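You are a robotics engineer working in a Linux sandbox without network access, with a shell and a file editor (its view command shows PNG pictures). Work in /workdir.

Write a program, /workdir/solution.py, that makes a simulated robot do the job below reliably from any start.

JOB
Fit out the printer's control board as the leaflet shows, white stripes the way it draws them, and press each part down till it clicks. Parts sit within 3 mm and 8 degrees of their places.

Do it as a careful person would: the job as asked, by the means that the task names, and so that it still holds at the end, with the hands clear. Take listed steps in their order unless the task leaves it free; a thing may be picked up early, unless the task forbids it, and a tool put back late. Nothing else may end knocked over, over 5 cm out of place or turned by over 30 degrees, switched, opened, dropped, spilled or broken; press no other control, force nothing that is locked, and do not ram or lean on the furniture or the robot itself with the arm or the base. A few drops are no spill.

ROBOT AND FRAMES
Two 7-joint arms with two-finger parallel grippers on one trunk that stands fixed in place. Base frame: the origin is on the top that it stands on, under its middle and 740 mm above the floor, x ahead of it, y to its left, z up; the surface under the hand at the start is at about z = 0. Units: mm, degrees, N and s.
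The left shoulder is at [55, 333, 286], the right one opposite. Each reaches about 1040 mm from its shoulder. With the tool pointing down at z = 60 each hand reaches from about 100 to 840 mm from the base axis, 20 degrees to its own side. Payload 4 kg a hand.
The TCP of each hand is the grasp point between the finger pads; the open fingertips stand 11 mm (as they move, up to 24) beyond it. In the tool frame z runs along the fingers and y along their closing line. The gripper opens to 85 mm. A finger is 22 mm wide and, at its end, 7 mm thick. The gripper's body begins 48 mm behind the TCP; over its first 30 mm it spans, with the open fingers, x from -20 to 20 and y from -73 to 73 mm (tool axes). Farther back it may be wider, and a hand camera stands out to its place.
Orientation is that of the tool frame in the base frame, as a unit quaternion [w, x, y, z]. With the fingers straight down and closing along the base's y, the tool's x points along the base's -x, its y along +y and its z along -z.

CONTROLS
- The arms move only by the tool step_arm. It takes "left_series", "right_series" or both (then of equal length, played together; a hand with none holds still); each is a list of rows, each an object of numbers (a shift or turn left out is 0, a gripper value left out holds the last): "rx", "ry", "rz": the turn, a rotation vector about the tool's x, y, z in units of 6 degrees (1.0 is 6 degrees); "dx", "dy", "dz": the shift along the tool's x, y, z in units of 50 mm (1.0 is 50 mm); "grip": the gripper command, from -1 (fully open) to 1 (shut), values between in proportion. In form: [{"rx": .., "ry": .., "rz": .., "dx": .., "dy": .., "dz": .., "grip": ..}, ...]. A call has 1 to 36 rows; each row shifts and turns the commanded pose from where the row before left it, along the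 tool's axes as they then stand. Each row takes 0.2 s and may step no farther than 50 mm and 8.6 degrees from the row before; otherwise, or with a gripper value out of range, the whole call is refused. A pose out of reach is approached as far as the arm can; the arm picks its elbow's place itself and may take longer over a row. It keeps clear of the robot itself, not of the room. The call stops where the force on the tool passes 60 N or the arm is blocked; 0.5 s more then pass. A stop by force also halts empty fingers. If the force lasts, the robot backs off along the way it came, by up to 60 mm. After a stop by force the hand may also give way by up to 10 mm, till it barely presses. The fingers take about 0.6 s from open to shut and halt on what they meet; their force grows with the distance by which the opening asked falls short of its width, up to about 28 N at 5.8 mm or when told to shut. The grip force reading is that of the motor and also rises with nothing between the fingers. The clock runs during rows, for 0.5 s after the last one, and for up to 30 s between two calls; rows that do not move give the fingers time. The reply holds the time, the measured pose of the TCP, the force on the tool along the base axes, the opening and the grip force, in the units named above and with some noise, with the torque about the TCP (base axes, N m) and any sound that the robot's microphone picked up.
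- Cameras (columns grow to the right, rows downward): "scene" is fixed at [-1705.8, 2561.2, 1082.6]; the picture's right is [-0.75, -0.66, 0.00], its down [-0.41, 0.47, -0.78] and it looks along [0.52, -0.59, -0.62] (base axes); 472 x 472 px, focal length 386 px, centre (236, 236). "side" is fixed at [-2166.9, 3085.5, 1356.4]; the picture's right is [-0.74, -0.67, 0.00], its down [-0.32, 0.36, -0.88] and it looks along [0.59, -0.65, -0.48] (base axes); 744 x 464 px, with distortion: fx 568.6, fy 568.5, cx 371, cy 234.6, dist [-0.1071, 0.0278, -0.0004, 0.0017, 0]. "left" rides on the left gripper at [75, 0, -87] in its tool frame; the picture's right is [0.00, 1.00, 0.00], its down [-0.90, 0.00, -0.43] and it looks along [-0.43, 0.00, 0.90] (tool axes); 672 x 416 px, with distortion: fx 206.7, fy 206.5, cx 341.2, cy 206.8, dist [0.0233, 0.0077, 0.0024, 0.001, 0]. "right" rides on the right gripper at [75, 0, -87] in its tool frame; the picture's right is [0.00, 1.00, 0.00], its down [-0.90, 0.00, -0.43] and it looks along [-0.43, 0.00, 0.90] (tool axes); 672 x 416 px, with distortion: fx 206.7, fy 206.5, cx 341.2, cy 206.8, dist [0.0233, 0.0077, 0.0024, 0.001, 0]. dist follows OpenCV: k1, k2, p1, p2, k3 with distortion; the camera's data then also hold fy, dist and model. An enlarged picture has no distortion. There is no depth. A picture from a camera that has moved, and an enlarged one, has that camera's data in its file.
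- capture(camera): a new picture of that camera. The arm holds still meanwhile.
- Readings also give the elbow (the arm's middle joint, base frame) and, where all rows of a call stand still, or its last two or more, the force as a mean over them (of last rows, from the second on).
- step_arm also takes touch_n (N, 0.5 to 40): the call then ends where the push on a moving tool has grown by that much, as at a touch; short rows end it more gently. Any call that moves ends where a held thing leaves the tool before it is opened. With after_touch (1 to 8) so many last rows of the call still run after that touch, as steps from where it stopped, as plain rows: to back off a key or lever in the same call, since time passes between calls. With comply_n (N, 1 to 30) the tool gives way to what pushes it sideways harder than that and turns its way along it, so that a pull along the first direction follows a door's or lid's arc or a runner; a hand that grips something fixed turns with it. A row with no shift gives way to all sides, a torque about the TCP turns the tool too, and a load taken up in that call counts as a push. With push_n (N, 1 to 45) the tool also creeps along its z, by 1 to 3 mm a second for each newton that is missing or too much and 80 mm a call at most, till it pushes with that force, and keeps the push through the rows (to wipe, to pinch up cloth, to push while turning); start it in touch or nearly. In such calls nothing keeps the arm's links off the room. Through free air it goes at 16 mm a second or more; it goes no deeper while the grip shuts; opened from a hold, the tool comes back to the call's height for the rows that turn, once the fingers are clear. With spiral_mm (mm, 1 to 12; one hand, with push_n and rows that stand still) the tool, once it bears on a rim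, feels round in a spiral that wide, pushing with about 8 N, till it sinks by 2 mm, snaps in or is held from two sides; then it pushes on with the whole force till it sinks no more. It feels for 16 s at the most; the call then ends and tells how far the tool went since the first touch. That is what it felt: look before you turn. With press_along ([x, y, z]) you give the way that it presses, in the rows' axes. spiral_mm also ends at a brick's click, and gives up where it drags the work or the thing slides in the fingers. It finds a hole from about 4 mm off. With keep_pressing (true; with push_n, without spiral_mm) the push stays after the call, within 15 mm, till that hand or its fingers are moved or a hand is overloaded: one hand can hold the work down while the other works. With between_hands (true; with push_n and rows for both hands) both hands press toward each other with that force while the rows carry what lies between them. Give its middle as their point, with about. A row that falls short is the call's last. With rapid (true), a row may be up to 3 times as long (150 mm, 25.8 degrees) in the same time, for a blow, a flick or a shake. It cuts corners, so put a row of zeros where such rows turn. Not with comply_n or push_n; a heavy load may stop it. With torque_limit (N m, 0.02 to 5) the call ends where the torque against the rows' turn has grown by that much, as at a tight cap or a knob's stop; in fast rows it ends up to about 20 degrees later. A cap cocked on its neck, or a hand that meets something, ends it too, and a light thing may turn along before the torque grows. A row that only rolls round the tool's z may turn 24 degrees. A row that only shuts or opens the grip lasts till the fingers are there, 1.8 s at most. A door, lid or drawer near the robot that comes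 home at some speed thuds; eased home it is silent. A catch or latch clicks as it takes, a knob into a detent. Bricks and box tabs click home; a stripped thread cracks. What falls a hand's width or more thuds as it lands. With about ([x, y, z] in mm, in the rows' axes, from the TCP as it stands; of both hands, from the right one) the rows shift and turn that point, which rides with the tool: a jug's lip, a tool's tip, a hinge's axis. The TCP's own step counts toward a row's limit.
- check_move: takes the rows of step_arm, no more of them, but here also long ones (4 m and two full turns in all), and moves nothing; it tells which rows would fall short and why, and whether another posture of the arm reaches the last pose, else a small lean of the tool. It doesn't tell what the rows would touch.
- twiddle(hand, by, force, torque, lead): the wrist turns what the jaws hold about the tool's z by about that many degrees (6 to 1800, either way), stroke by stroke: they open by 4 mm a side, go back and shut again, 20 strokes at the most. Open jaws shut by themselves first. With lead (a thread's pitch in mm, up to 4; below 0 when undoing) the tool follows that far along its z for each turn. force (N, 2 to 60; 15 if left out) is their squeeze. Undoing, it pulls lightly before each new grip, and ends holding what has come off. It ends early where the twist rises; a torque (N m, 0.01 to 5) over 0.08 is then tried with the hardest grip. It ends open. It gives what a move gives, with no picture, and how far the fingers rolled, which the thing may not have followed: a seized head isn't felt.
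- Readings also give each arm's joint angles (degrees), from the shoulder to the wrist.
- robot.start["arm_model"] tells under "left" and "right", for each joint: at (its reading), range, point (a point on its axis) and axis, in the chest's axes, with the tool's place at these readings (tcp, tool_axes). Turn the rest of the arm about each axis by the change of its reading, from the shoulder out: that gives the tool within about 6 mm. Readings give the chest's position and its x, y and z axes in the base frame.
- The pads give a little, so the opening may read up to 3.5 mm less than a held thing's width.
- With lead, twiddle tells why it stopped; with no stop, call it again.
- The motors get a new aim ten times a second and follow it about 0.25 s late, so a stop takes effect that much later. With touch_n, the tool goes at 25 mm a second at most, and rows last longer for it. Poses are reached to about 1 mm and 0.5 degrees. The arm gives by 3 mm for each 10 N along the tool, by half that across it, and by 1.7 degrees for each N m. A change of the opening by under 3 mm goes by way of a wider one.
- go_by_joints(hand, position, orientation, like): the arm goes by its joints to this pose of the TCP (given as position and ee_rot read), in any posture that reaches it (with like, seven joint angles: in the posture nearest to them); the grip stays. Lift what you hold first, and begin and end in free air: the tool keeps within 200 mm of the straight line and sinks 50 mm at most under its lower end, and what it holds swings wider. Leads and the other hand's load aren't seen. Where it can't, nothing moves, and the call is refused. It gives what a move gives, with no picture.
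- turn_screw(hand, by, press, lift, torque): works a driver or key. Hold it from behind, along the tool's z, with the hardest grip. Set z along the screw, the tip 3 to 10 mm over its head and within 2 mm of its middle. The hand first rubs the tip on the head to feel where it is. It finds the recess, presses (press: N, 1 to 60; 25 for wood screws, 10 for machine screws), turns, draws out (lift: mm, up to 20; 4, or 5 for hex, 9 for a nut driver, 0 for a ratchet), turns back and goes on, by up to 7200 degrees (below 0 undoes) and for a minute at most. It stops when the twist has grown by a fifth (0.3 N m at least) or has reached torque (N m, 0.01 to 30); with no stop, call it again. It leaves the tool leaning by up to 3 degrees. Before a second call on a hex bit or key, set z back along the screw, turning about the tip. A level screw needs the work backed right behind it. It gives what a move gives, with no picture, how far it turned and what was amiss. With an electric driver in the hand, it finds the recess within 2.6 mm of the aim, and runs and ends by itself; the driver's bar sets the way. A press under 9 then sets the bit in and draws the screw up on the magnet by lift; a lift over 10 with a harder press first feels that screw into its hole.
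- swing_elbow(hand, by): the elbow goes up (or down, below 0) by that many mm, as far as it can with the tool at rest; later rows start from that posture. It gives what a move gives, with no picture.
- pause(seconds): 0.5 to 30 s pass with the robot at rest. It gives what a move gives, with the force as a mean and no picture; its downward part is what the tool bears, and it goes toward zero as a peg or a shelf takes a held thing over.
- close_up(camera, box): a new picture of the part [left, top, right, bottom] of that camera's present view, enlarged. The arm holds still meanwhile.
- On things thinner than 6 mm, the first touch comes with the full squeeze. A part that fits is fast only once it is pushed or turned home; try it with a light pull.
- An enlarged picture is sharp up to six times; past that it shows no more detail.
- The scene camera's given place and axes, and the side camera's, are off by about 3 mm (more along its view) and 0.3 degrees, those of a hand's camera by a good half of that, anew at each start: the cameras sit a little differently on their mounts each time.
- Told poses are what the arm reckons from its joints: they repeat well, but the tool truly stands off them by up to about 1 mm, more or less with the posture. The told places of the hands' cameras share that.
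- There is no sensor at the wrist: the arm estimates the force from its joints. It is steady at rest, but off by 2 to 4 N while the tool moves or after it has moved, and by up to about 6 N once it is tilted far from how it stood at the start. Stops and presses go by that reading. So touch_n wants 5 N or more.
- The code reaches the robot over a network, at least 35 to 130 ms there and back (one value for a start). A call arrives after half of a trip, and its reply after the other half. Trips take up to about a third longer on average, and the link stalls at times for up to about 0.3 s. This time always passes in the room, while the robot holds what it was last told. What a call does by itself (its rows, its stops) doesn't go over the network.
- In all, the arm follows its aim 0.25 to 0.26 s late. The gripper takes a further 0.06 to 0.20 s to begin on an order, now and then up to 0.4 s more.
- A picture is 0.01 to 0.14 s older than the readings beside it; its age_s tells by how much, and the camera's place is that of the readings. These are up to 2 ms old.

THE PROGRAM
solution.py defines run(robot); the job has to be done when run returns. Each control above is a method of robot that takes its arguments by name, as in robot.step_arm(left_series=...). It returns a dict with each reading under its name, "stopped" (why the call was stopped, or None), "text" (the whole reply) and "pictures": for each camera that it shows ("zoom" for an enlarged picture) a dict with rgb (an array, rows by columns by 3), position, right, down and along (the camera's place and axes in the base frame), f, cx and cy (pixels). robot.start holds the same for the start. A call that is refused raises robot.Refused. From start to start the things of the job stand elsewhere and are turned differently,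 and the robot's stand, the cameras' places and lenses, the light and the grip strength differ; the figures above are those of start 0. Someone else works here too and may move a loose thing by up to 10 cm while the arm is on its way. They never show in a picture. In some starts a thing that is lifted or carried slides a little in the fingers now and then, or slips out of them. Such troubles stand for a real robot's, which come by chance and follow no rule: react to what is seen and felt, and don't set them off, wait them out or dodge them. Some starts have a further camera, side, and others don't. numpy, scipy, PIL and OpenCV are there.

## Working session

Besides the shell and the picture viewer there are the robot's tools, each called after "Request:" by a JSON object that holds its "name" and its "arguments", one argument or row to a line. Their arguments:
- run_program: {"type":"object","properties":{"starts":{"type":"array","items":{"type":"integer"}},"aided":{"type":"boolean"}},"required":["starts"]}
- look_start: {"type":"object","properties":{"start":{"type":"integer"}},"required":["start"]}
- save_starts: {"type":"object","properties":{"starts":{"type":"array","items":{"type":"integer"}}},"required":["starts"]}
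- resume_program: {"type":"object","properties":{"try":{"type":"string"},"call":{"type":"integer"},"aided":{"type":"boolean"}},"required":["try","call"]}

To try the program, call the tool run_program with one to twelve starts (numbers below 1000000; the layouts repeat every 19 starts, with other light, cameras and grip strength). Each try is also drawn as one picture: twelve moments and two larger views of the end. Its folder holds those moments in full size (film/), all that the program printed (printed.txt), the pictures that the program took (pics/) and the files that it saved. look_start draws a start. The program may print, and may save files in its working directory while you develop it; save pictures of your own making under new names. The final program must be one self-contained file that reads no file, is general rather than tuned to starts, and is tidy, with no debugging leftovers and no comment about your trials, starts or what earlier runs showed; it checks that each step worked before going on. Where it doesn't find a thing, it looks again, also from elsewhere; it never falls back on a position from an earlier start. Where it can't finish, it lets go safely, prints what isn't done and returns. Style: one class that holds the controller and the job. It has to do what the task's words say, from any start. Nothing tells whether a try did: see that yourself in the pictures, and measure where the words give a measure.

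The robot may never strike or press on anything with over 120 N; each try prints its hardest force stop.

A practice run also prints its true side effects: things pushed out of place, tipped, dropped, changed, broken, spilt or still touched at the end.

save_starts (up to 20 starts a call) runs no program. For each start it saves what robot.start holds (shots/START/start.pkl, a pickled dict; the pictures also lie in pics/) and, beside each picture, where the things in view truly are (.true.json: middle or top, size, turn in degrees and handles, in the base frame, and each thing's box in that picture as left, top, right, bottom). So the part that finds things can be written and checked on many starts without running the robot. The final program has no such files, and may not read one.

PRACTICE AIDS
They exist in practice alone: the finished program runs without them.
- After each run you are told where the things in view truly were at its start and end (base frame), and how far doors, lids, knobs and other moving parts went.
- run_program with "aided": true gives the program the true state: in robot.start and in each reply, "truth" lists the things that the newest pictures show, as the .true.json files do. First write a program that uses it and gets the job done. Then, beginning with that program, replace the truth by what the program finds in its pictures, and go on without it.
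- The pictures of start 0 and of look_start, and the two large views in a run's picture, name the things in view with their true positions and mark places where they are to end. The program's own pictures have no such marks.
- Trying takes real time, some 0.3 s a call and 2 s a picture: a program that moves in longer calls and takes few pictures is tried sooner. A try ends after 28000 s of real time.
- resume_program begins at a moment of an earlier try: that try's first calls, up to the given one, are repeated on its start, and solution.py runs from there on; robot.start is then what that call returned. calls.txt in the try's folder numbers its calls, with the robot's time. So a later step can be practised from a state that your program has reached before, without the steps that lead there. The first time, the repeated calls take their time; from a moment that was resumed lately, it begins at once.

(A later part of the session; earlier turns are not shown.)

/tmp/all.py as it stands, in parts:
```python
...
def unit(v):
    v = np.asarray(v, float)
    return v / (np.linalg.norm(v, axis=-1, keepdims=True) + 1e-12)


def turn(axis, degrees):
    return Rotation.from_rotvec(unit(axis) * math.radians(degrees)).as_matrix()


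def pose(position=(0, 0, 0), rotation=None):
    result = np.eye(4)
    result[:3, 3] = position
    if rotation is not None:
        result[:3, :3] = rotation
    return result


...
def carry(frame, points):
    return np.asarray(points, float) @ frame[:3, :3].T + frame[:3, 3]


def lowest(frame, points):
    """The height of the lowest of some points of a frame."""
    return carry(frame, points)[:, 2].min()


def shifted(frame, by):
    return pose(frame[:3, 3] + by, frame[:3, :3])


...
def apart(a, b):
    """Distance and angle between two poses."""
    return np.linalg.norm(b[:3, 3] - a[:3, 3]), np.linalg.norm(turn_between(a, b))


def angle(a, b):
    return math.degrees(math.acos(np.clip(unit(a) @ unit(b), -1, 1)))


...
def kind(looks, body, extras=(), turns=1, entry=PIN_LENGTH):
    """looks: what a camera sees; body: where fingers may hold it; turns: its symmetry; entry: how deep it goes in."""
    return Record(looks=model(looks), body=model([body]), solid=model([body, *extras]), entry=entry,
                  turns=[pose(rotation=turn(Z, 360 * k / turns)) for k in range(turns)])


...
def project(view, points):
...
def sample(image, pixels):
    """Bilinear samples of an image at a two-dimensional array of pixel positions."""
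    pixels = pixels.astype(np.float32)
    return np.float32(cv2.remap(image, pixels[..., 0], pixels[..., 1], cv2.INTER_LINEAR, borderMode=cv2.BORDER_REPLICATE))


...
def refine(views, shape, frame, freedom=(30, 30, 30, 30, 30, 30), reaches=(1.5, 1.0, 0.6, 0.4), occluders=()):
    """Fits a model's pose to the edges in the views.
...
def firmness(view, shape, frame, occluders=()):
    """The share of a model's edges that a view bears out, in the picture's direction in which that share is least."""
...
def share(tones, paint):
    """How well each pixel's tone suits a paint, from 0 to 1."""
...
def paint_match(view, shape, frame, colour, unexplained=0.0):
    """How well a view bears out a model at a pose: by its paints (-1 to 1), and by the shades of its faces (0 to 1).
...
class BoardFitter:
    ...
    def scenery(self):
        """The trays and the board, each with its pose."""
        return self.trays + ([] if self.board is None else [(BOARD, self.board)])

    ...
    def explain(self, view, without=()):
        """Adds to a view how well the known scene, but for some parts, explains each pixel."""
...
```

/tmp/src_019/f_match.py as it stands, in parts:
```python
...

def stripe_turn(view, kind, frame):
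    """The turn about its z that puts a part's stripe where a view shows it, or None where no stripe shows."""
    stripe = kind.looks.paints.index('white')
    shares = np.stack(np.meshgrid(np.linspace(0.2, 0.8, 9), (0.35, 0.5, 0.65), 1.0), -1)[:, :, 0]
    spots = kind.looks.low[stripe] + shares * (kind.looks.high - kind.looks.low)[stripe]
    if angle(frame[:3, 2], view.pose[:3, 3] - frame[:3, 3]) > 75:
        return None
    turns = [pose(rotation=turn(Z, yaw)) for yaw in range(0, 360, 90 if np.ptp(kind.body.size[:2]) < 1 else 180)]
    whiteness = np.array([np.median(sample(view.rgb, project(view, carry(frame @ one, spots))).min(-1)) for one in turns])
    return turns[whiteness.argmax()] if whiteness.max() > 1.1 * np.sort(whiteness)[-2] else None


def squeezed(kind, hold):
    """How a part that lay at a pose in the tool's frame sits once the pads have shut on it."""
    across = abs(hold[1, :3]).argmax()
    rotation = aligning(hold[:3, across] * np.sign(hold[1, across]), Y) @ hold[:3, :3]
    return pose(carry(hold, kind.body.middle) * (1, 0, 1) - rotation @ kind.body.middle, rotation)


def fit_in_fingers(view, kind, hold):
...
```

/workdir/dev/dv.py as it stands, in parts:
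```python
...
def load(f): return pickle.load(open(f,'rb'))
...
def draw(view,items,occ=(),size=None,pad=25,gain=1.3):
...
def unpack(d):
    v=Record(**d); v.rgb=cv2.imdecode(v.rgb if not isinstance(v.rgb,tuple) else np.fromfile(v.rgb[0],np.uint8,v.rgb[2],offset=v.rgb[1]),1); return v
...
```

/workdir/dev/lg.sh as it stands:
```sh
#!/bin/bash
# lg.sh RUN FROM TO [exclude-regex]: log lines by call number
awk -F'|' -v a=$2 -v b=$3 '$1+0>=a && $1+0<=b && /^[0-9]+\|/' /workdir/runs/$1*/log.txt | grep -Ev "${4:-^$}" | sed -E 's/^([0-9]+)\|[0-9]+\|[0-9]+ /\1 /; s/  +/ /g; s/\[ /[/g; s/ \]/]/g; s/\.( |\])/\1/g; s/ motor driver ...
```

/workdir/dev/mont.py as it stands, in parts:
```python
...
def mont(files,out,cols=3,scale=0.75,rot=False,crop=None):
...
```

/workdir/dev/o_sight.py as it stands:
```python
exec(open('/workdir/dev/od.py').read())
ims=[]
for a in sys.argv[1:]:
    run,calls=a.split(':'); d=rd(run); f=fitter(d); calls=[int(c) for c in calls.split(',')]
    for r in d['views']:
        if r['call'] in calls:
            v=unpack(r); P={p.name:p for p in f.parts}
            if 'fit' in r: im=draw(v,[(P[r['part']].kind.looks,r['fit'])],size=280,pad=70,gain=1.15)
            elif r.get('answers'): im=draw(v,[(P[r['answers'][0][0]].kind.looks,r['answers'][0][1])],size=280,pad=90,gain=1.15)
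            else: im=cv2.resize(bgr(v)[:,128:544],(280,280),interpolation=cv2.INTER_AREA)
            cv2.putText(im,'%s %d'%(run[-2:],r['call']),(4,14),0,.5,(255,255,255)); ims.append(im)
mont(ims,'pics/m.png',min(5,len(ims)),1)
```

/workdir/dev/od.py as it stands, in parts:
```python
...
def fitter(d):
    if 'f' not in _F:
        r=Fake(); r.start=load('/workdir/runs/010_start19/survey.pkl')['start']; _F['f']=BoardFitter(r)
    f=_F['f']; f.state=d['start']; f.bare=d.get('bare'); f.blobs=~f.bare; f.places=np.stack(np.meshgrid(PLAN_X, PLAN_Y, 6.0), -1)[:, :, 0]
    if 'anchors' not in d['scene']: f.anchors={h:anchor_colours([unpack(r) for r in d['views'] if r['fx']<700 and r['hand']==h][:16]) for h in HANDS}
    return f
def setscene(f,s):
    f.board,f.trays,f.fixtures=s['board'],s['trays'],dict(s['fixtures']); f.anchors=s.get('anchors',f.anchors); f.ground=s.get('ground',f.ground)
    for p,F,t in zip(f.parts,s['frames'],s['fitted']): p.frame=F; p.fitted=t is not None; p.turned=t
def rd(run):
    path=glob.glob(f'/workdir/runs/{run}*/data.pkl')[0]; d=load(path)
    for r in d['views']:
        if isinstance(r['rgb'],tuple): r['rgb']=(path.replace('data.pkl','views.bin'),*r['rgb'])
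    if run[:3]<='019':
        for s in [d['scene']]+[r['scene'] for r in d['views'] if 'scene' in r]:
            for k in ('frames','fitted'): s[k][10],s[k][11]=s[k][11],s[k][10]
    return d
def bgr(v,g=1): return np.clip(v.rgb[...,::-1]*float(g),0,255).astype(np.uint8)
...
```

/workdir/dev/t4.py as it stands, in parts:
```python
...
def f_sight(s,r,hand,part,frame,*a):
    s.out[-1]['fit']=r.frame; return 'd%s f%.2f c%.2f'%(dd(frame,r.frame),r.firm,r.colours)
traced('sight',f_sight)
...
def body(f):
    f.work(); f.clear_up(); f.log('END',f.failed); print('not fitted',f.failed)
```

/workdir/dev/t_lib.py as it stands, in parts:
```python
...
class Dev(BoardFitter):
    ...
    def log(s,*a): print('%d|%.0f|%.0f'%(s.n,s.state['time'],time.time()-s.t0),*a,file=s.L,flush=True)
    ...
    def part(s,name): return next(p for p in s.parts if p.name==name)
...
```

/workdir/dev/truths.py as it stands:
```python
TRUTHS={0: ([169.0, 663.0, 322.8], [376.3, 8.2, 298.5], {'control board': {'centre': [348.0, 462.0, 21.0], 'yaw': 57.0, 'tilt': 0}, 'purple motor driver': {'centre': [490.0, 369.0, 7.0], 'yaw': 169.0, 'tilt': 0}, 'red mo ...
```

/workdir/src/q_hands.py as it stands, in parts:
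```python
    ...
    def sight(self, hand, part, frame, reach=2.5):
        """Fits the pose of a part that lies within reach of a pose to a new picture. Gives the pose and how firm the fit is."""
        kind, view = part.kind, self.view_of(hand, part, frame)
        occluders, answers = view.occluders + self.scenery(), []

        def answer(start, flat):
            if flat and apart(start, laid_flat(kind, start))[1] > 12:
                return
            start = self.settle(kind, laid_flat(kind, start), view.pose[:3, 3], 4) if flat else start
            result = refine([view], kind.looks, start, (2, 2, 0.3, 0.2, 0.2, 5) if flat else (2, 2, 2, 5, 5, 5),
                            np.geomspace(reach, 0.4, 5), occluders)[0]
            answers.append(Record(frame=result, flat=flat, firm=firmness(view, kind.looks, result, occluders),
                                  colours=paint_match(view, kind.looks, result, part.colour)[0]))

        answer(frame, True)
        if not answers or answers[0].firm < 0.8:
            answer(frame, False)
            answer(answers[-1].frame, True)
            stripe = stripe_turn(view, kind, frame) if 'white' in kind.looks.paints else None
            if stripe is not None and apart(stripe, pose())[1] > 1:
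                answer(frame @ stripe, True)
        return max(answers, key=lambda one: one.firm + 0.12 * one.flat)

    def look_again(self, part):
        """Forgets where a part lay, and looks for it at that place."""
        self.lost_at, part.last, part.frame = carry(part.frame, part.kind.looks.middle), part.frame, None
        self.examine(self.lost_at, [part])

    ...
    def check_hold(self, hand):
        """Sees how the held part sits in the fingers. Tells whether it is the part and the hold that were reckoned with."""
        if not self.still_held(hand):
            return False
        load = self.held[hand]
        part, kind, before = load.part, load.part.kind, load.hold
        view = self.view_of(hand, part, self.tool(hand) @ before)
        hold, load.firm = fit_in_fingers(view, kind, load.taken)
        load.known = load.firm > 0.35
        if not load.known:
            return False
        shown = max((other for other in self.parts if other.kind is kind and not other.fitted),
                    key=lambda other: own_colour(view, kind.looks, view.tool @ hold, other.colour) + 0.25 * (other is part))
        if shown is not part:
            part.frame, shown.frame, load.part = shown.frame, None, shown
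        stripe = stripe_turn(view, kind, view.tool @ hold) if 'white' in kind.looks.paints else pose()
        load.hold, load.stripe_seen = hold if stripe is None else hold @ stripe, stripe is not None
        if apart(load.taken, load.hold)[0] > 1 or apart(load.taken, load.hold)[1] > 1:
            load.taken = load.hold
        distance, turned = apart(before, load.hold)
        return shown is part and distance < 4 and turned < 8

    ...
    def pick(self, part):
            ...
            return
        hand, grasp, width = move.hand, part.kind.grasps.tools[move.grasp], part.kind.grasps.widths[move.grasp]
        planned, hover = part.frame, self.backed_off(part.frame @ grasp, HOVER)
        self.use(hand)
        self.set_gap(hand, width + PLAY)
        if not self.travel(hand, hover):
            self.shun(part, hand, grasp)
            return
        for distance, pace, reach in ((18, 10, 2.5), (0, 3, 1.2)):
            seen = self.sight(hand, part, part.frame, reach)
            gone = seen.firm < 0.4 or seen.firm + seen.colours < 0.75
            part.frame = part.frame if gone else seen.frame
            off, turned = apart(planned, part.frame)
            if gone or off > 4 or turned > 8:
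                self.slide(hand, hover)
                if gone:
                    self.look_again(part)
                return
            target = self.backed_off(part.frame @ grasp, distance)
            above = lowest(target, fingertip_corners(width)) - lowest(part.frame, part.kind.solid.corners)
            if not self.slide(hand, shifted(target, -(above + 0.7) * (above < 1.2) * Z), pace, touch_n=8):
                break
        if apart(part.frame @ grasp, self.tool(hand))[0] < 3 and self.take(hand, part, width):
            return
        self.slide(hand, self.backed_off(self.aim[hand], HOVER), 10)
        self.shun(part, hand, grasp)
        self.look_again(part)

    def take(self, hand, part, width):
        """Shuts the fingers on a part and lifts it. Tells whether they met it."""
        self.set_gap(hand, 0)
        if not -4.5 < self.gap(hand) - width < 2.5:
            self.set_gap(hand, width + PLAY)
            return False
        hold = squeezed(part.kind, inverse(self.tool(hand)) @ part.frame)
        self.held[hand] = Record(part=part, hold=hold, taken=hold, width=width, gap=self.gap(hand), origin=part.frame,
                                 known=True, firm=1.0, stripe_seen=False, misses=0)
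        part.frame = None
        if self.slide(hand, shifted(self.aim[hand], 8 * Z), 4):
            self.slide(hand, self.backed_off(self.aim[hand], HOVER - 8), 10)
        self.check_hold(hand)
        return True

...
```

```bash
cd /workdir && python3 - <<'E'
import re
p='src/f_match.py'; s=open(p).read()
a=s.index('def stripe_turn'); b=s.index('def squeezed')
s=s[:a]+'''def stripe_turn(view, kind, frame):
    """The turn about its z that puts a part's stripe, if it has one, where a view shows it; None where that isn't plain."""
    if 'white' not in kind.looks.paints:
        return pose()
    if angle(frame[:3, 2], view.pose[:3, 3] - frame[:3, 3]) > 75:
        return None
    stripe = kind.looks.paints.index('white')
    low, high = kind.looks.low[stripe], kind.looks.high[stripe]
    edge, outward = min(low[1], high[1], key=abs), np.sign(low[1])
    spots = np.array([[(x, edge + outward * y, high[2]) for x in np.linspace(0.8 * low[0], 0.8 * high[0], 15)]
                      for y in (1.2, 0.7, -0.7, -1.2)])
    turns = [pose(rotation=turn(Z, yaw)) for yaw in range(0, 360, 90 if np.ptp(kind.body.size[:2]) < 1 else 180)]
    shades = np.log([sample(view.rgb, project(view, carry(frame @ one, spots))).min(-1) + 6 for one in turns])
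    contrasts = np.median(shades[:, :2].mean(1) - shades[:, 2:].mean(1), 1)
    second, best = np.sort(contrasts)[-2:]
    return turns[contrasts.argmax()] if best > max(0.18, second + 0.1) else None


'''+s[b:]
open(p,'w').write(s)
p='src/q_hands.py'; s=open(p).read()
old=s[s.index("        answer(frame, True)\n        if not answers or answers[0].firm < 0.8:"):s.index("    def look_again")]
new='''        answer(frame, True)
        if not answers or answers[0].firm < 0.8:
            answer(frame, False)
            answer(answers[-1].frame, True)
        best = max(answers, key=lambda one: one.firm + 0.12 * one.flat)
        stripe = stripe_turn(view, kind, best.frame)
        if stripe is not None and apart(stripe, pose())[1] > 1:
            answer(best.frame @ stripe, best.flat)
            best = answers[-1]
        best.stripe_seen = stripe is not None
        return best

'''
s=s.replace(old,new)
s=s.replace('''        stripe = stripe_turn(view, kind, view.tool @ hold) if 'white' in kind.looks.paints else pose()
        load.hold, load.stripe_seen = hold if stripe is None else hold @ stripe, stripe is not None
''','''        stripe = stripe_turn(view, kind, view.tool @ hold)
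        load.hold, load.stripe_seen = (hold, load.stripe_seen) if stripe is None else (hold @ stripe, True)
''')
s=s.replace('''        for distance, pace, reach in ((18, 10, 2.5), (0, 3, 1.2)):
            seen = self.sight(hand, part, part.frame, reach)
''','''        stripe_seen = False
        for distance, pace, reach in ((18, 10, 2.5), (0, 3, 1.2)):
            seen = self.sight(hand, part, part.frame, reach)
            stripe_seen |= seen.stripe_seen
''')
s=s.replace("self.take(hand, part, width):","self.take(hand, part, width, stripe_seen):")
s=s.replace("def take(self, hand, part, width):","def take(self, hand, part, width, stripe_seen):")
s=s.replace("known=True, firm=1.0, stripe_seen=False, misses=0)","known=True, firm=1.0, stripe_seen=stripe_seen, misses=0)")
open(p,'w').write(s)
E
sed -i "s/return 'd%s f%.2f c%.2f'%(dd(frame,r.frame),r.firm,r.colours)/return 'd%s f%.2f c%.2f%s'%(dd(frame,r.frame),r.firm,r.colours,'' if r.stripe_seen else ' nostripe')/" dev/t4.py
ls runs | tail -9; grep -n "=====" runs/020_start80/log.txt | cut -c1-120
```

```text
019_start75
020_start60
020_start64
020_start67
020_start68
020_start71
020_start75
020_start78
020_start80
38:140|334|606 ===== purple motor driver purple motor driver c[280.5  15.6   7. ] up[-0.  0.  1.] yaw-78
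57:166|377|671 ===== green motor driver green motor driver c[271.7 196.9   7.1] up[-0. -0.  1.] yaw-129
76:189|404|714 ===== red motor driver red motor driver c[136.8 279.8   7.1] up[ 0. -0.  1.] yaw32
96:214|449|777 ===== orange motor driver orange motor driver c[398.4 330.6  10.9] up[-0.  0.  1.] yaw-142
115:241|496|844 ===== purple heat sink purple heat sink c[288.4 476.5   6.6] up[0. 0. 1.] yaw-159
134:266|533|907 ===== green heat sink green heat sink c[222.6 285.8  10.2] up[ 0. -0.  1.] yaw79
171:380|761|1182 ===== red heat sink red heat sink c[190.7 256.6   6.6] up[ 0. -0.  1.] yaw-29
190:403|798|1237 ===== orange heat sink orange heat sink c[152.6 343.7   6.6] up[ 0. -0.  1.] yaw-18
209:426|852|1314 ===== blue processor module blue processor module c[214.8 147.7   7.4] up[-0. -0.  1.] yaw129
229:450|893|1377 ===== yellow relay yellow relay c[218.8  62.9  12. ] up[ 0. -0.  1.] yaw90
249:474|945|1456 ===== red fuse red fuse c[351.5 -69.9   7.5] up[0.85 0.53 0.03] yaw94
322:571|1162|1777 ===== blue fuse False
371:851|1772|2580 ===== grey terminal plug grey terminal plug c[ 293.4 -272.    11.7] up[ 0.   -0.02  1.  ] yaw89
391:881|1832|2646 ===== green terminal plug green terminal plug c[305.   55.5  11.6] up[ 0. -0.  1.] yaw-29
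499:1036|2219|3188 ===== pale fan bridge pale fan bridge c[552.9 421.3  23.3] up[-0.  0.  1.] yaw51
513:    s.log('=====',p.name,p.frame is not None and s.desc(p,p.frame)); r=BoardFitter.fit(s,p); s.log('FITTED' if r els
```

```bash
cd /workdir && W=170 dev/lg.sh 020_start80 249 371 'slide True|hold True|board True|set_gap|press_in True|seat True True' | head -70; echo; W=170 dev/lg.sh 020_start80 0 140 | grep -i fuse; python3 - <<'E'
exec(open('/workdir/dev/truths.py').read())
T=TRUTHS[80%19][2]
for k,v in T.items():
    if 'fuse' in k or 'tray' in k: print(k,v)
E
```

```text
252 plan purpleS left w13 lean-15 c1.7 cost 2.1 SEAT
261 ! step_arm None ['heard: snap']
266 FITTED purpleS
266 ===== greenS greenS c[222.6 285.8 10.2] up[0 0 1] yaw79
266 plan greenS right w13 lean-15 c8.3 cost 11.0 SEAT
273 sight d[0.7 -0.7 0.1] [0 0 -0.3] f0.92 c0.92
275 sight d[-0.7 -1.3 -0.1] [0 0 1.6] f0.14 c-1.00
278 identify [223 285 10] nothing
278 look_again greenS False
302 travel FAILED left [340 855 430] z[0 0 -1] x[0 -1 0] from [-86 -2 4 105 0 78 30]
325 identify left [234 356 12] greenS c[234.1 358.1 10.1] up[0 0 1] yaw-168 m 0.75 s 0.75 | other None | alt 0.68
328 identify [446 174 30] nothing
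330 identify [448 26 30] nothing
333 identify [480 -310 6] nothing
339 identify [482 -360 6] nothing
343 identify [338 -352 6] nothing
345 identify [336 -330 6] nothing
347 identify [338 -308 6] nothing
349 identify right [314 -364 6] blue fuse c[312.3 -371 10.9] up[0.61 -0.56 0.56] yaw146 m 0.36 s 0.50 | other None | alt 0.32
352 identify right [312 -386 6] blue fuse c[312.4 -380.5 5.9] up[0.89 0.22 0.4] yaw154 m 0.28 s 0.34 | other None | alt 0.27
355 identify [362 -440 6] nothing
355 survey missing ['blue fuse'] (204s)
355 plan greenS right w13 lean0 c1.2 cost 1.6 SEAT
360 sight d[1.6 -1.2 0.1] [0 0 -0.3] f0.94 c0.96
362 sight d[-0.3 0 0] [0 0 0] f0.86 c0.96
367 plan greenS right w13 lean0 c1.2 cost 1.2 SEAT

58 identify left [190 256 6] redS c[190.6 256.6 6.5] up[0 0 1] yaw-29 m 0.85 s 0.90 | other red fuse 0.65 | alt 0.78
75 identify left [352 -70 6] red fuse c[351.5 -69.9 7.5] up[0.85 0.53 0.03] yaw94 m 0.82 s 0.91 | other None | alt 0.59
77 identify left [404 -204 12] blue fuse c[404 -200.8 15.7] up[0.78 -0.36 0.51] yaw-178 m 0.42 s 0.72 | other None | alt 0.34
133 identify right [304 -726 6] blue fuse c[301.8 -709.2 11.6] up[0.01 0.63 0.78] yaw-169 m 0.23 s 0.43 | other None | alt 0.25
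135 identify right [302 -704 6] blue fuse c[302.6 -689.2 10.8] up[0.01 0.27 0.96] yaw-3 m 0.20 s 0.33 | other None | alt 0.20
137 identify right [308 -670 6] blue fuse c[309.7 -655.6 12.4] up[0.25 0.38 -0.89] yaw-15 m 0.30 s 0.64 | other None | alt 0.23
140 survey missing ['blue fuse'] (583s)
blue fuse {'centre': [402.0, -203.0, 11.0], 'yaw': 1.0, 'tilt': 61}
red fuse {'centre': [352.0, -71.0, 7.0], 'yaw': -89.0, 'tilt': 90}
right module tray {'centre': [292.0, -161.0, 7.0], 'yaw': -89.0, 'tilt': 0}
left module tray {'centre': [318.0, 350.0, 7.0], 'yaw': -90.0, 'tilt': 0}
```

```bash
cd /workdir && W=190 dev/lg.sh 020_start80 571 851 'slide True|hold True|board True|set_gap|press_in True|seat True True|nothing' | head -40; python3 dev/o_sight.py 020_start80:77
```

```text
571 FITTED red fuse
571 ===== blue fuse False
595 travel FAILED left [420 745 430] z[0 0 -1] x[0 -1 0] from [-84 -2 6 105 0 78 0]
631 identify left [310 -402 6] blue fuse c[312.6 -389.8 9.7] up[0.77 -0.59 -0.25] yaw2 m 0.24 s 0.34 | other None | alt 0.16
638 survey missing ['blue fuse'] (218s)
638 travel FAILED left [390 795 430] z[0 0 -1] x[0 -1 0] from [65 66 -23 71 -70 -26 75]
690 identify right [402 -204 12] blue fuse c[408.7 -196.4 22.5] up[0.32 0.63 0.71] yaw-13 m 0.37 s 0.56 | other None | alt 0.35
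710 survey missing ['blue fuse'] (212s)
733 travel FAILED left [340 855 430] z[0 0 -1] x[0 -1 0] from [-83 -2 7 105 0 78 -90]
756 identify left [404 -206 12] blue fuse c[404.5 -200.6 16.2] up[0.79 -0.36 0.5] yaw-177 m 0.41 s 0.72 | other None | alt 0.31
781 survey missing ['blue fuse'] (174s)
804 travel FAILED left [420 745 430] z[0 0 -1] x[0 -1 0] from [-86 -2 4 104 0 78 -90]
826 identify left [402 -206 12] blue fuse c[402.1 -200.1 15.3] up[-0.82 0.38 0.42] yaw6 m 0.50 s 0.72 | other None | alt 0.41
829 identify left [402 -206 12] blue fuse c[410.4 -208 22.5] up[-0.2 0.08 0.98] yaw-16 m 0.39 s 0.72 | other None | alt 0.36
848 identify right [308 -746 6] blue fuse c[306.5 -736.3 11.9] up[-0.04 -0.66 0.75] yaw3 m 0.26 s 0.43 | other None | alt 0.22
851 identify right [310 -768 6] blue fuse c[306.3 -744.4 13.6] up[0 0.62 -0.78] yaw8 m 0.28 s 0.52 | other None | alt 0.23
851 survey missing ['blue fuse'] (200s)
851 NOT FITTED blue fuse
851 ===== greyP greyP c[293.4 -272 11.7] up[0 -0.02 1] yaw89
851 plan greyP left w16 lean0 c0.7 cost 1.3 SEAT
```

```bash
cd /workdir && cat > /tmp/b.py <<'E'
exec(open('/workdir/dev/od.py').read())
d=rd('020_start80'); f=fitter(d); ims=[]
P={p.name:p for p in f.parts}
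for r in d['views']:
    if r['call'] in (77,690,826,829):
        v=unpack(r); ims.append(cv2.resize(bgr(v,1.3)[:,128:544],(416,416)))
        ims.append(draw(v,[(P[r['answers'][0][0]].kind.looks,r['answers'][0][1])],size=416,pad=90,gain=1.3))
mont(ims,'pics/m.png',4,1)
E
python3 /tmp/b.py
```

```text
(no output)
```

View /workdir/pics/m.png

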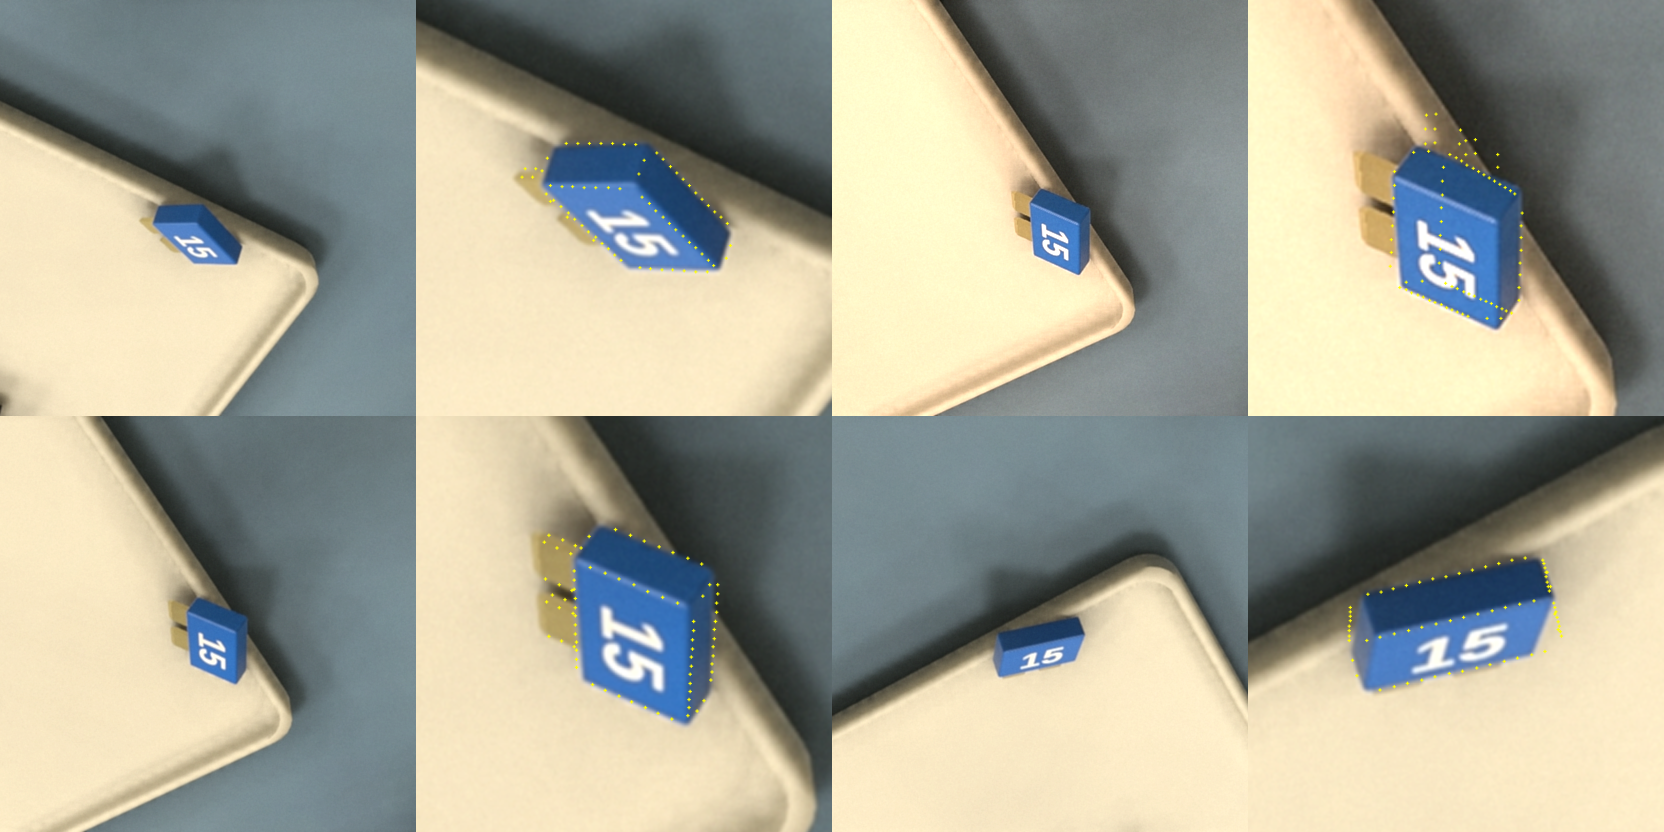

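```bash
cd /workdir && sed -n 1,110p src/e_paint.py
```

```text
# ------------------------------------------------------------------ colours
# Tones are hue, saturation and brightness, balanced so that the bench and the lightest things keep their colours.

BENCH_COLOUR, LIGHT_COLOUR = np.array([0.762, 0.895, 1.0]), np.array([1.6, 1.555, 1.43])
ANY_HUE = (-180, 360)
PAINTS = {
    'bench': ((192, 217), (0.15, 0.32), (0.3, 1.35)),
    'blue': ((205, 232), (0.34, 2), (0.3, 9)),
    'green': ((110, 170), (0.2, 2), (0.15, 9)),
    'red': ((-15, 11), (0.25, 2), (0.2, 9)),
    'orange': ((12, 33), (0.38, 2), (0.2, 9)),
    'yellow': ((35, 60), (0.42, 2), (0.4, 9)),
    'purple': ((245, 295), (0.2, 2), (0.15, 9)),
    'brass': ((28, 62), (0.08, 0.6), (0.45, 9)),
    'tray': ((20, 65), (0.055, 0.28), (0.6, 9)),
    'black': (ANY_HUE, (-1, 0.2), (-1, 0.58)),
    'grey': (ANY_HUE, (-1, 0.11), (0.45, 1.35)),
    'pale': (ANY_HUE, (-1, 0.11), (0.7, 1.8)),
    'steel': (ANY_HUE, (-1, 0.14), (0.45, 9)),
    'glare': (ANY_HUE, (-1, 0.24), (0.7, 9)),
    'white': (ANY_HUE, (-1, 0.16), (1.15, 9)),
}


def anchor_colours(views):
    """The commonest bluish colour in some pictures, and that of their lightest things."""
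    logs = np.log(np.vstack([view.rgb[::8, ::8].reshape(-1, 3) for view in views]) + 6.0)
    tints, blueness = logs - logs.mean(1, keepdims=True), logs[:, 2] - logs[:, 0]
    colour = np.median(logs[blueness > np.percentile(blueness, 80)], 0)
    for _ in range(5):
        alike = (np.linalg.norm(tints - colour + colour.mean(), axis=1) < 0.06) & (abs(logs.mean(1) - colour.mean()) < 0.4)
        colour = np.median(logs[alike], 0)
    lightest = logs[np.argsort(logs.mean(1))[int(0.95 * len(logs)):]]
    return np.exp(colour), np.exp(np.median(lightest, 0))


def tones_of(view, anchors):
    bench, light = anchors
    colours = cv2.GaussianBlur(np.float32(view.rgb), (0, 0), 0.7) + 6
    gains = np.log(BENCH_COLOUR / bench), np.log(LIGHT_COLOUR / light)
    lightness = np.clip((colours.mean(2, keepdims=True) - bench.mean()) / (light.mean() - bench.mean()), 0, 1)
    balanced = (colours * np.exp(gains[0] + lightness * (gains[1] - gains[0]))).astype(np.float32)
    tones = cv2.cvtColor(balanced, cv2.COLOR_RGB2HSV)
    tones[..., 0] = (tones[..., 0] + 35) % 360 - 35
    return tones


def share(tones, paint):
    """How well each pixel's tone suits a paint, from 0 to 1."""
    if ' or ' in paint:
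        return np.maximum.reduce([share(tones, one) for one in paint.split(' or ')])
    result = 1.0
    for k, ((low, high), softness) in enumerate(zip(PAINTS[paint], (10, 0.06, 0.2))):
        result = result * np.clip(np.minimum(tones[..., k] - low, high - tones[..., k]) / softness + 0.5, 0, 1)
    return result


def paint_of(name, colour):
    return name.replace('own', colour)


def silhouette(view, shape, frame, margin, boxes=None):
    """The pixels that a model's boxes, grown by a margin, cover."""
    mask = np.zeros(view.rgb.shape[:2], np.uint8)
    grown = carry(frame, shape.corners.reshape(-1, 8, 3) + margin * (2 * CORNERS - 1))
    for corners in grown if boxes is None else grown[boxes]:
        depth = (corners - view.pose[:3, 3]) @ view.pose[:3, 2] - 20
        ahead, behind = np.nonzero(np.outer(depth > 0, depth <= 0))
        cuts = corners[ahead] + (corners[behind] - corners[ahead]) * (depth[ahead] / (depth[ahead] - depth[behind]))[:, None]
        if depth.max() > 0:
            outline = project(view, np.vstack([corners[depth > 0], cuts]))
            cv2.fillConvexPoly(mask, cv2.convexHull(outline.astype(np.int32)), 1)
    return mask.view(bool)


# ------------------------------------------------------------------ the plan of the bench
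# A plan is an array with a row for each CELL mm along y and a column for each along x.

CELL = 2.0
PLAN_X, PLAN_Y = np.arange(0, 860, CELL), np.arange(-780, 1100, CELL)


def plan_to_picture(view, height):
    lens = np.array([[view.fx, 0, view.cx], [0, view.fy, view.cy], [0, 0, 1]])
    return lens @ inverse(view.pose)[:3] @ np.array([[CELL, 0, PLAN_X[0]], [0, CELL, PLAN_Y[0]], [0, 0, height], [0, 0, 1]])


def plan_of(view, image, height):
    """An image of a view laid on the level plane at a height; NaN where it doesn't reach."""
    return cv2.warpPerspective(image.astype(np.float32), plan_to_picture(view, height), (len(PLAN_X), len(PLAN_Y)),
                               flags=cv2.INTER_LINEAR | cv2.WARP_INVERSE_MAP, borderValue=np.nan)


def paint_plan(views, paint, height):
    """How much of a paint the views show, on average, at each place at a height."""
    total, count = 0.0, 1e-3
    for view in views:
        plan = plan_of(view, share(view.tones, paint), height)
        total, count = total + np.nan_to_num(plan), count + np.isfinite(plan)
    return (total / count).astype(np.float32)


def locate(views, shape, colour):
    """Some poses at which a big flat model, with bare bench round it, matches the paints from above, and how well."""
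    ring = 8.0
    step = 2 * CELL
    reach = math.ceil((np.hypot(*shape.size[:2]) / 2 + ring) / step)
    line = np.arange(-2 * reach, 2 * reach + 1) * CELL
```

```bash
cd /workdir && cat > /tmp/b.py <<'E'
exec(open('/workdir/dev/od.py').read())
d=rd('020_start80'); f=fitter(d); ims=[]
P={p.name:p for p in f.parts}
for r in d['views']:
    if r['call'] in (77,826):
        setscene(f,r['scene']); v=f.explain(unpack(r),[P['blue fuse']])
        g=lambda a: cv2.cvtColor(cv2.resize((np.nan_to_num(a,nan=.5)*255).astype(np.uint8)[:,128:544],(300,300)),cv2.COLOR_GRAY2BGR)
        ims+=[cv2.resize(bgr(v,1)[:,128:544],(300,300)),g(v.usual),g(share(v.tones,'blue')),g(share(v.tones,'brass')),g(share(v.tones,'bench'))]
        F=r['answers'][0][1]; px=project(v,carry(F,[(0,8,6),(0,-8,6),(0,0,12)])).round().astype(int)
        print([(v.rgb[y,x],v.tones[y,x].round(2)) for x,y in px], v.rgb[20,600], v.tones[20,600], f.anchors[v.hand])
        print(paint_match(v,P['blue fuse'].kind.looks,F,'blue'))
mont(ims,'pics/m.png',5,1)
E
python3 /tmp/b.py
```

```text
[(array([ 81, 104, 142], dtype=uint8), array([219.21,   0.44,   1.2 ], dtype=float32)), (array([29, 59, 95], dtype=uint8), array([214.65,   0.69,   0.79], dtype=float32)), (array([21, 49, 81], dtype=uint8), array([214.54,   0.71,   0.68], dtype=float32))] [ 92 107 109] [203.11   0.23   0.89] (array([109., 124., 129.]), array([213., 203., 180.]))
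(np.float32(0.8224336), np.float64(0.7332462617641665))
[(array([24, 56, 92], dtype=uint8), array([214.06,   0.72,   0.76], dtype=float32)), (array([160, 167, 182], dtype=uint8), array([220.41,   0.2 ,   1.43], dtype=float32)), (array([38, 59, 87], dtype=uint8), array([216.23,   0.57,   0.73], dtype=float32))] [82 92 96] [206.33   0.22   0.79] (array([109., 124., 129.]), array([213., 203., 180.]))
(np.float32(0.8648448), np.float64(0.7136704403786954))
```

View /workdir/pics/m.png

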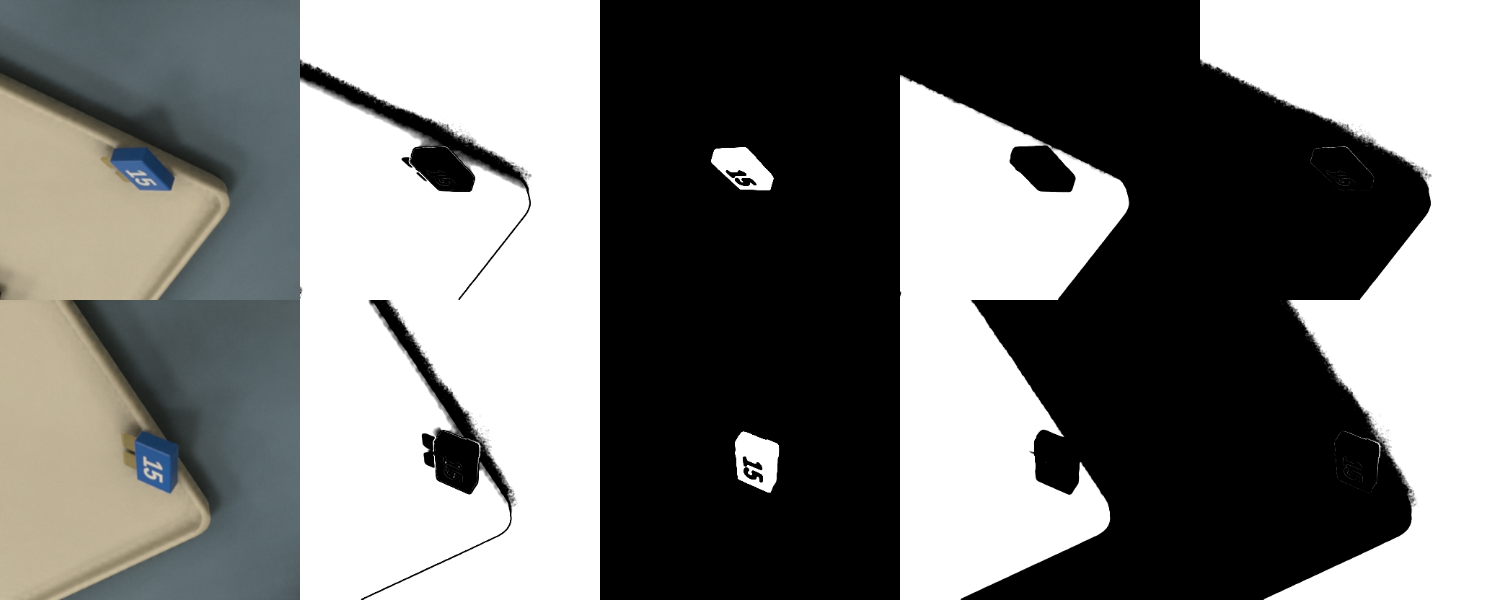

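```bash
cd /workdir && sed -n 95,200p src/c_fit.py
```

```text
    distance, which, face = cast(shape, carry(inverse(frame), view.pose[:3, 3]), rays @ frame[:3, :3])
    seen = np.isfinite(distance)
    seen[seen] = ~hidden(view, view.pose[:3, 3] + rays[seen] * distance[seen, None], occluders)
    colours = sample(view.rgb, grid).reshape(-1, 3)[seen]
    faces = (6 * which + face)[seen]
    alike = (6 * np.unique(shape.paints, return_inverse=True)[1][:, None] + np.arange(6)).ravel()
    planes = np.stack([shape.low, shape.high], -1).ravel().round(1)
    table = np.full((len(alike) + 1, 3), np.nan)
    for groups, enough in ((alike, 1), (alike * 1000 + planes, 12)):
        for group, count in zip(*np.unique(groups[faces], return_counts=True)):
            if count >= enough:
                table[:-1][groups == group] = np.median(colours[groups[faces] == group], 0)
    return table


def match_edges(view, shape, frame, reach, occluders=()):
    """For each visible edge point, the picture's edge within reach (mm) across it."""
    edges = visible_edges(view, shape, frame, occluders)
    if len(edges.points) < 4:
        return None
    start = project(view, carry(frame, edges.points))
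    normal = unit(project(view, carry(frame, edges.points + 0.1 * edges.across)) - start)
    span = max(3, round(reach / edges.pixel))
    steps = np.arange(-span - 3, span + 4)
    line = start[:, None] + steps[:, None] * normal[:, None]
    tangent = (normal[:, ::-1] * (1, -1))[:, None]
    profile = sum(sample(view.rgb, line + k * tangent) for k in (-1.5, 0, 1.5)) / 3
    slope = ndimage.gaussian_filter1d(profile, 1.0, axis=1, order=1, mode='nearest')
    colours = face_colours(view, shape, frame, occluders)[edges.sides]
    colours = np.where(np.isnan(colours), profile[:, [0, -1]], colours)
    expected = unit(colours[:, 1] - colours[:, 0])
    strength = np.maximum(np.einsum('nkc,nc->nk', slope, expected), 0)
    peak = (strength >= np.roll(strength, 1, 1)) & (strength > np.roll(strength, -1, 1)) & (abs(steps) <= span)
    best = (peak * np.sqrt(strength) * np.exp(-0.7 * (steps / span) ** 2)).argmax(1).clip(1, len(steps) - 2)
    each = np.arange(len(best))
    before, at, after = (strength[each, best + k] for k in (-1, 0, 1))
    offset = steps[best] + np.clip((before - after) / (2 * np.minimum(before - 2 * at + after, -1e-6)), -1, 1)
    edges.normal, edges.view = normal, view
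    edges.target = (start * normal).sum(1) + offset
    edges.found = peak[each, best] * np.clip(at / 4.0, 0, 1)
    return edges


def edge_errors(edges, frame):
    return (project(edges.view, carry(frame, edges.points)) * edges.normal).sum(1) - edges.target


def refine(views, shape, frame, freedom=(30, 30, 30, 30, 30, 30), reaches=(1.5, 1.0, 0.6, 0.4), occluders=()):
    """Fits a model's pose to the edges in the views.

    freedom is how far the pose may be off: mm along and degrees about the base axes.
    Returns the pose and the share of the model's edges that the pictures bear out.
    """
    centre = carry(frame, shape.middle)
    about = carry(frame, shape.middle + (shape.size + 4) * (np.array(list(np.ndindex(7, 7, 3))) / (6, 6, 2) - 0.5))
    occluders = [one for one in occluders if any(hidden(view, about, [one]).any() for view in views)]

    def moved(step):
        rotation = Rotation.from_rotvec(step[3:], degrees=True).as_matrix()
        return pose(centre + step[:3] - rotation @ centre, rotation) @ frame

    step, support, prior = np.zeros(6), 0.0, 1 / np.square(freedom)
    for reach in reaches:
        found = [match_edges(view, shape, moved(step), reach, occluders) for view in views]
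        found = [edges for edges in found if edges is not None]
        if not found:
            return frame, 0.0

        def errors(step):
            return np.concatenate([edge_errors(edges, moved(step)) for edges in found])

        wanted = np.concatenate([edges.weight for edges in found])
        weight = wanted * np.concatenate([edges.found for edges in found])
        pixel = np.concatenate([np.full(len(edges.weight), edges.pixel) for edges in found])
        error = errors(step)
        jacobian = np.stack([(errors(step + 0.01 * d) - error) / 0.01 for d in np.eye(6)], 1)
        change = np.zeros(6)
        for scale in (0.6, 0.4, 0.3, 0.2, 0.2):
            spread = np.maximum(scale * reach / pixel, 0.6)
            trust = 0.15 * weight / (1 + ((error + jacobian @ change) / spread) ** 2)
            change = -np.linalg.solve(jacobian.T @ (trust[:, None] * jacobian) + np.diag(prior),
                                      jacobian.T @ (trust * error) + prior * step)
        step += change
        support = weight @ (abs(errors(step)) < np.maximum(1.3, 0.25 / pixel)) / wanted.sum()
    return moved(step), float(support)


def firmness(view, shape, frame, occluders=()):
    """The share of a model's edges that a view bears out, in the picture's direction in which that share is least."""
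    edges = match_edges(view, shape, frame, 0.6, occluders)
    if edges is None:
        return 0.0
    good = edges.found * (abs(edge_errors(edges, frame)) < max(1.3, 0.25 / edges.pixel))
    directions = np.array([turn(Z, way)[:2, 0] for way in range(0, 180, 15)])
    weights = np.sqrt(edges.weight)[:, None] * (edges.normal @ directions.T) ** 4
    return float((good @ weights / (weights.sum(0) + 0.3)).min())


def line_support(view, lines, blur):
    """How strong the picture's edge is along each line; lines is an array (..., 2, 3) of end points."""
    ends = project(view, lines).reshape(-1, 2, 2)
    spots = ends[:, :1] + np.linspace(0, 1, 8)[:, None] * (ends[:, 1:] - ends[:, :1])
    normal = blur * unit((ends[:, 1:] - ends[:, :1])[..., ::-1] * (1, -1))
    image = cv2.GaussianBlur(np.float32(view.rgb), (0, 0), blur)
    step = (sample(image, spots + normal) - sample(image, spots - normal)) * inside(view, spots)[..., None]
    return np.sqrt(np.linalg.norm(step.mean(1), axis=1)).reshape(lines.shape[:-2])
```

```bash
cd /workdir && cat > /tmp/b.py <<'E'
exec(open('/workdir/dev/od.py').read())
d=rd('020_start80'); f=fitter(d); ims=[]
P={p.name:p for p in f.parts}; k=P['blue fuse'].kind
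for r in d['views']:
    if r['call'] in (77,826):
        setscene(f,r['scene']); v=f.explain(unpack(r),[P['blue fuse']])
        if r['call']==77: print([(F[:3,3].round(1),math.degrees(math.atan2(F[1,0],F[0,0]))) for s,F in f.trays]); print(v.tones[(v.usual<.3)&(share(v.tones,'blue')<.1)][::900].round(2).tolist())
        F=r['answers'][0][1]; ray=unit(carry(F,k.looks.middle)-v.pose[:3,3]); print('dist',np.linalg.norm(F[:3,3]-v.pose[:3,3]),ray)
        for s in (0,2,4,6,8,10):
            G,sup=refine([v],k.looks,shifted(F,s*ray),(3,3,3,8,8,8),np.geomspace(1.5,.4,5),v.occluders)
            G2,sup2=refine([v],k.looks,shifted(F,s*ray),(3,3,3,8,8,8),np.geomspace(1.5,.4,5),v.occluders+f.scenery())
            print(s,carry(G,k.looks.middle).round(1),G[2,:3].round(2),'low %.1f sup %.2f firm %.2f | %.2f'%(lowest(G,k.solid.corners),sup,firmness(v,k.looks,G,v.occluders),sup2))
            if s in(0,6): ims.append(draw(v,[(k.looks,G)]+f.trays,size=400,pad=60,gain=1.3) if 0 else draw(v,[(k.looks,G)],size=400,pad=40,gain=1.5))
mont(ims,'pics/m.png',4,1)
E
python3 /tmp/b.py
```

```text
[(array([317.3, 349.3,  -0.3]), -90.00018711114248), (array([ 291.8, -161.3,   -0.4]), -88.87608549506704)]
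[[194.97999572753906, 0.15000000596046448, 0.3499999940395355], [184.25999450683594, 0.14000000059604645, 0.30000001192092896], [55.79999923706055, 0.12999999523162842, 0.5400000214576721], [187.30999755859375, 0.11999999731779099, 0.30000001192092896], [59.040000915527344, 0.09000000357627869, 0.47999998927116394], [188.22000122070312, 0.15000000596046448, 0.33000001311302185], [55.0099983215332, 0.10999999940395355, 0.5299999713897705], [177.83999633789062, 0.10999999940395355, 0.28999999165534973], [186.52000427246094, 0.12999999523162842, 0.30000001192092896], [67.62999725341797, 0.10000000149011612, 0.4300000071525574], [62.58000183105469, 0.10000000149011612, 0.49000000953674316], [72.37000274658203, 0.07000000029802322, 0.46000000834465027], [43.650001525878906, 0.20999999344348907, 0.5199999809265137]]
dist 188.136936500191 [-0.47 -0.26 -0.84]
0 [ 403.4 -201.2   14.6] [ 0.79 -0.36  0.5 ] low 6.9 sup 0.82 firm 0.60 | 0.75
2 [ 402.4 -201.7   12.8] [ 0.79 -0.36  0.49] low 5.3 sup 0.90 firm 0.76 | 0.92
4 [ 401.6 -202.2   11.4] [ 0.8  -0.35  0.49] low 3.9 sup 0.95 firm 0.79 | 0.93
6 [ 400.9 -202.6   10.2] [ 0.8  -0.34  0.49] low 2.8 sup 0.95 firm 0.80 | 0.94
8 [ 400.3 -203.     9. ] [ 0.81 -0.33  0.49] low 1.7 sup 0.93 firm 0.80 | 0.94
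10 [ 399.6 -203.4    7.8] [ 0.81 -0.33  0.48] low 0.6 sup 0.96 firm 0.91 | 0.99
dist 185.5850453299786 [-0.26 -0.45 -0.86]
0 [ 401.7 -200.8   14. ] [-0.81  0.37  0.45] low 6.7 sup 0.84 firm 0.73 | 0.81
2 [ 401.3 -201.6   12.5] [-0.81  0.36  0.46] low 5.3 sup 0.89 firm 0.73 | 0.89
4 [ 400.9 -202.3   11.3] [-0.82  0.35  0.46] low 4.0 sup 0.89 firm 0.73 | 0.87
6 [ 400.6 -202.9   10.1] [-0.82  0.34  0.46] low 2.9 sup 0.89 firm 0.79 | 0.93
8 [ 400.3 -203.5    9. ] [-0.82  0.33  0.47] low 1.9 sup 0.93 firm 0.84 | 0.89
10 [ 399.9 -204.2    7.8] [-0.83  0.32  0.46] low 0.8 sup 0.92 firm 0.84 | 0.88
```

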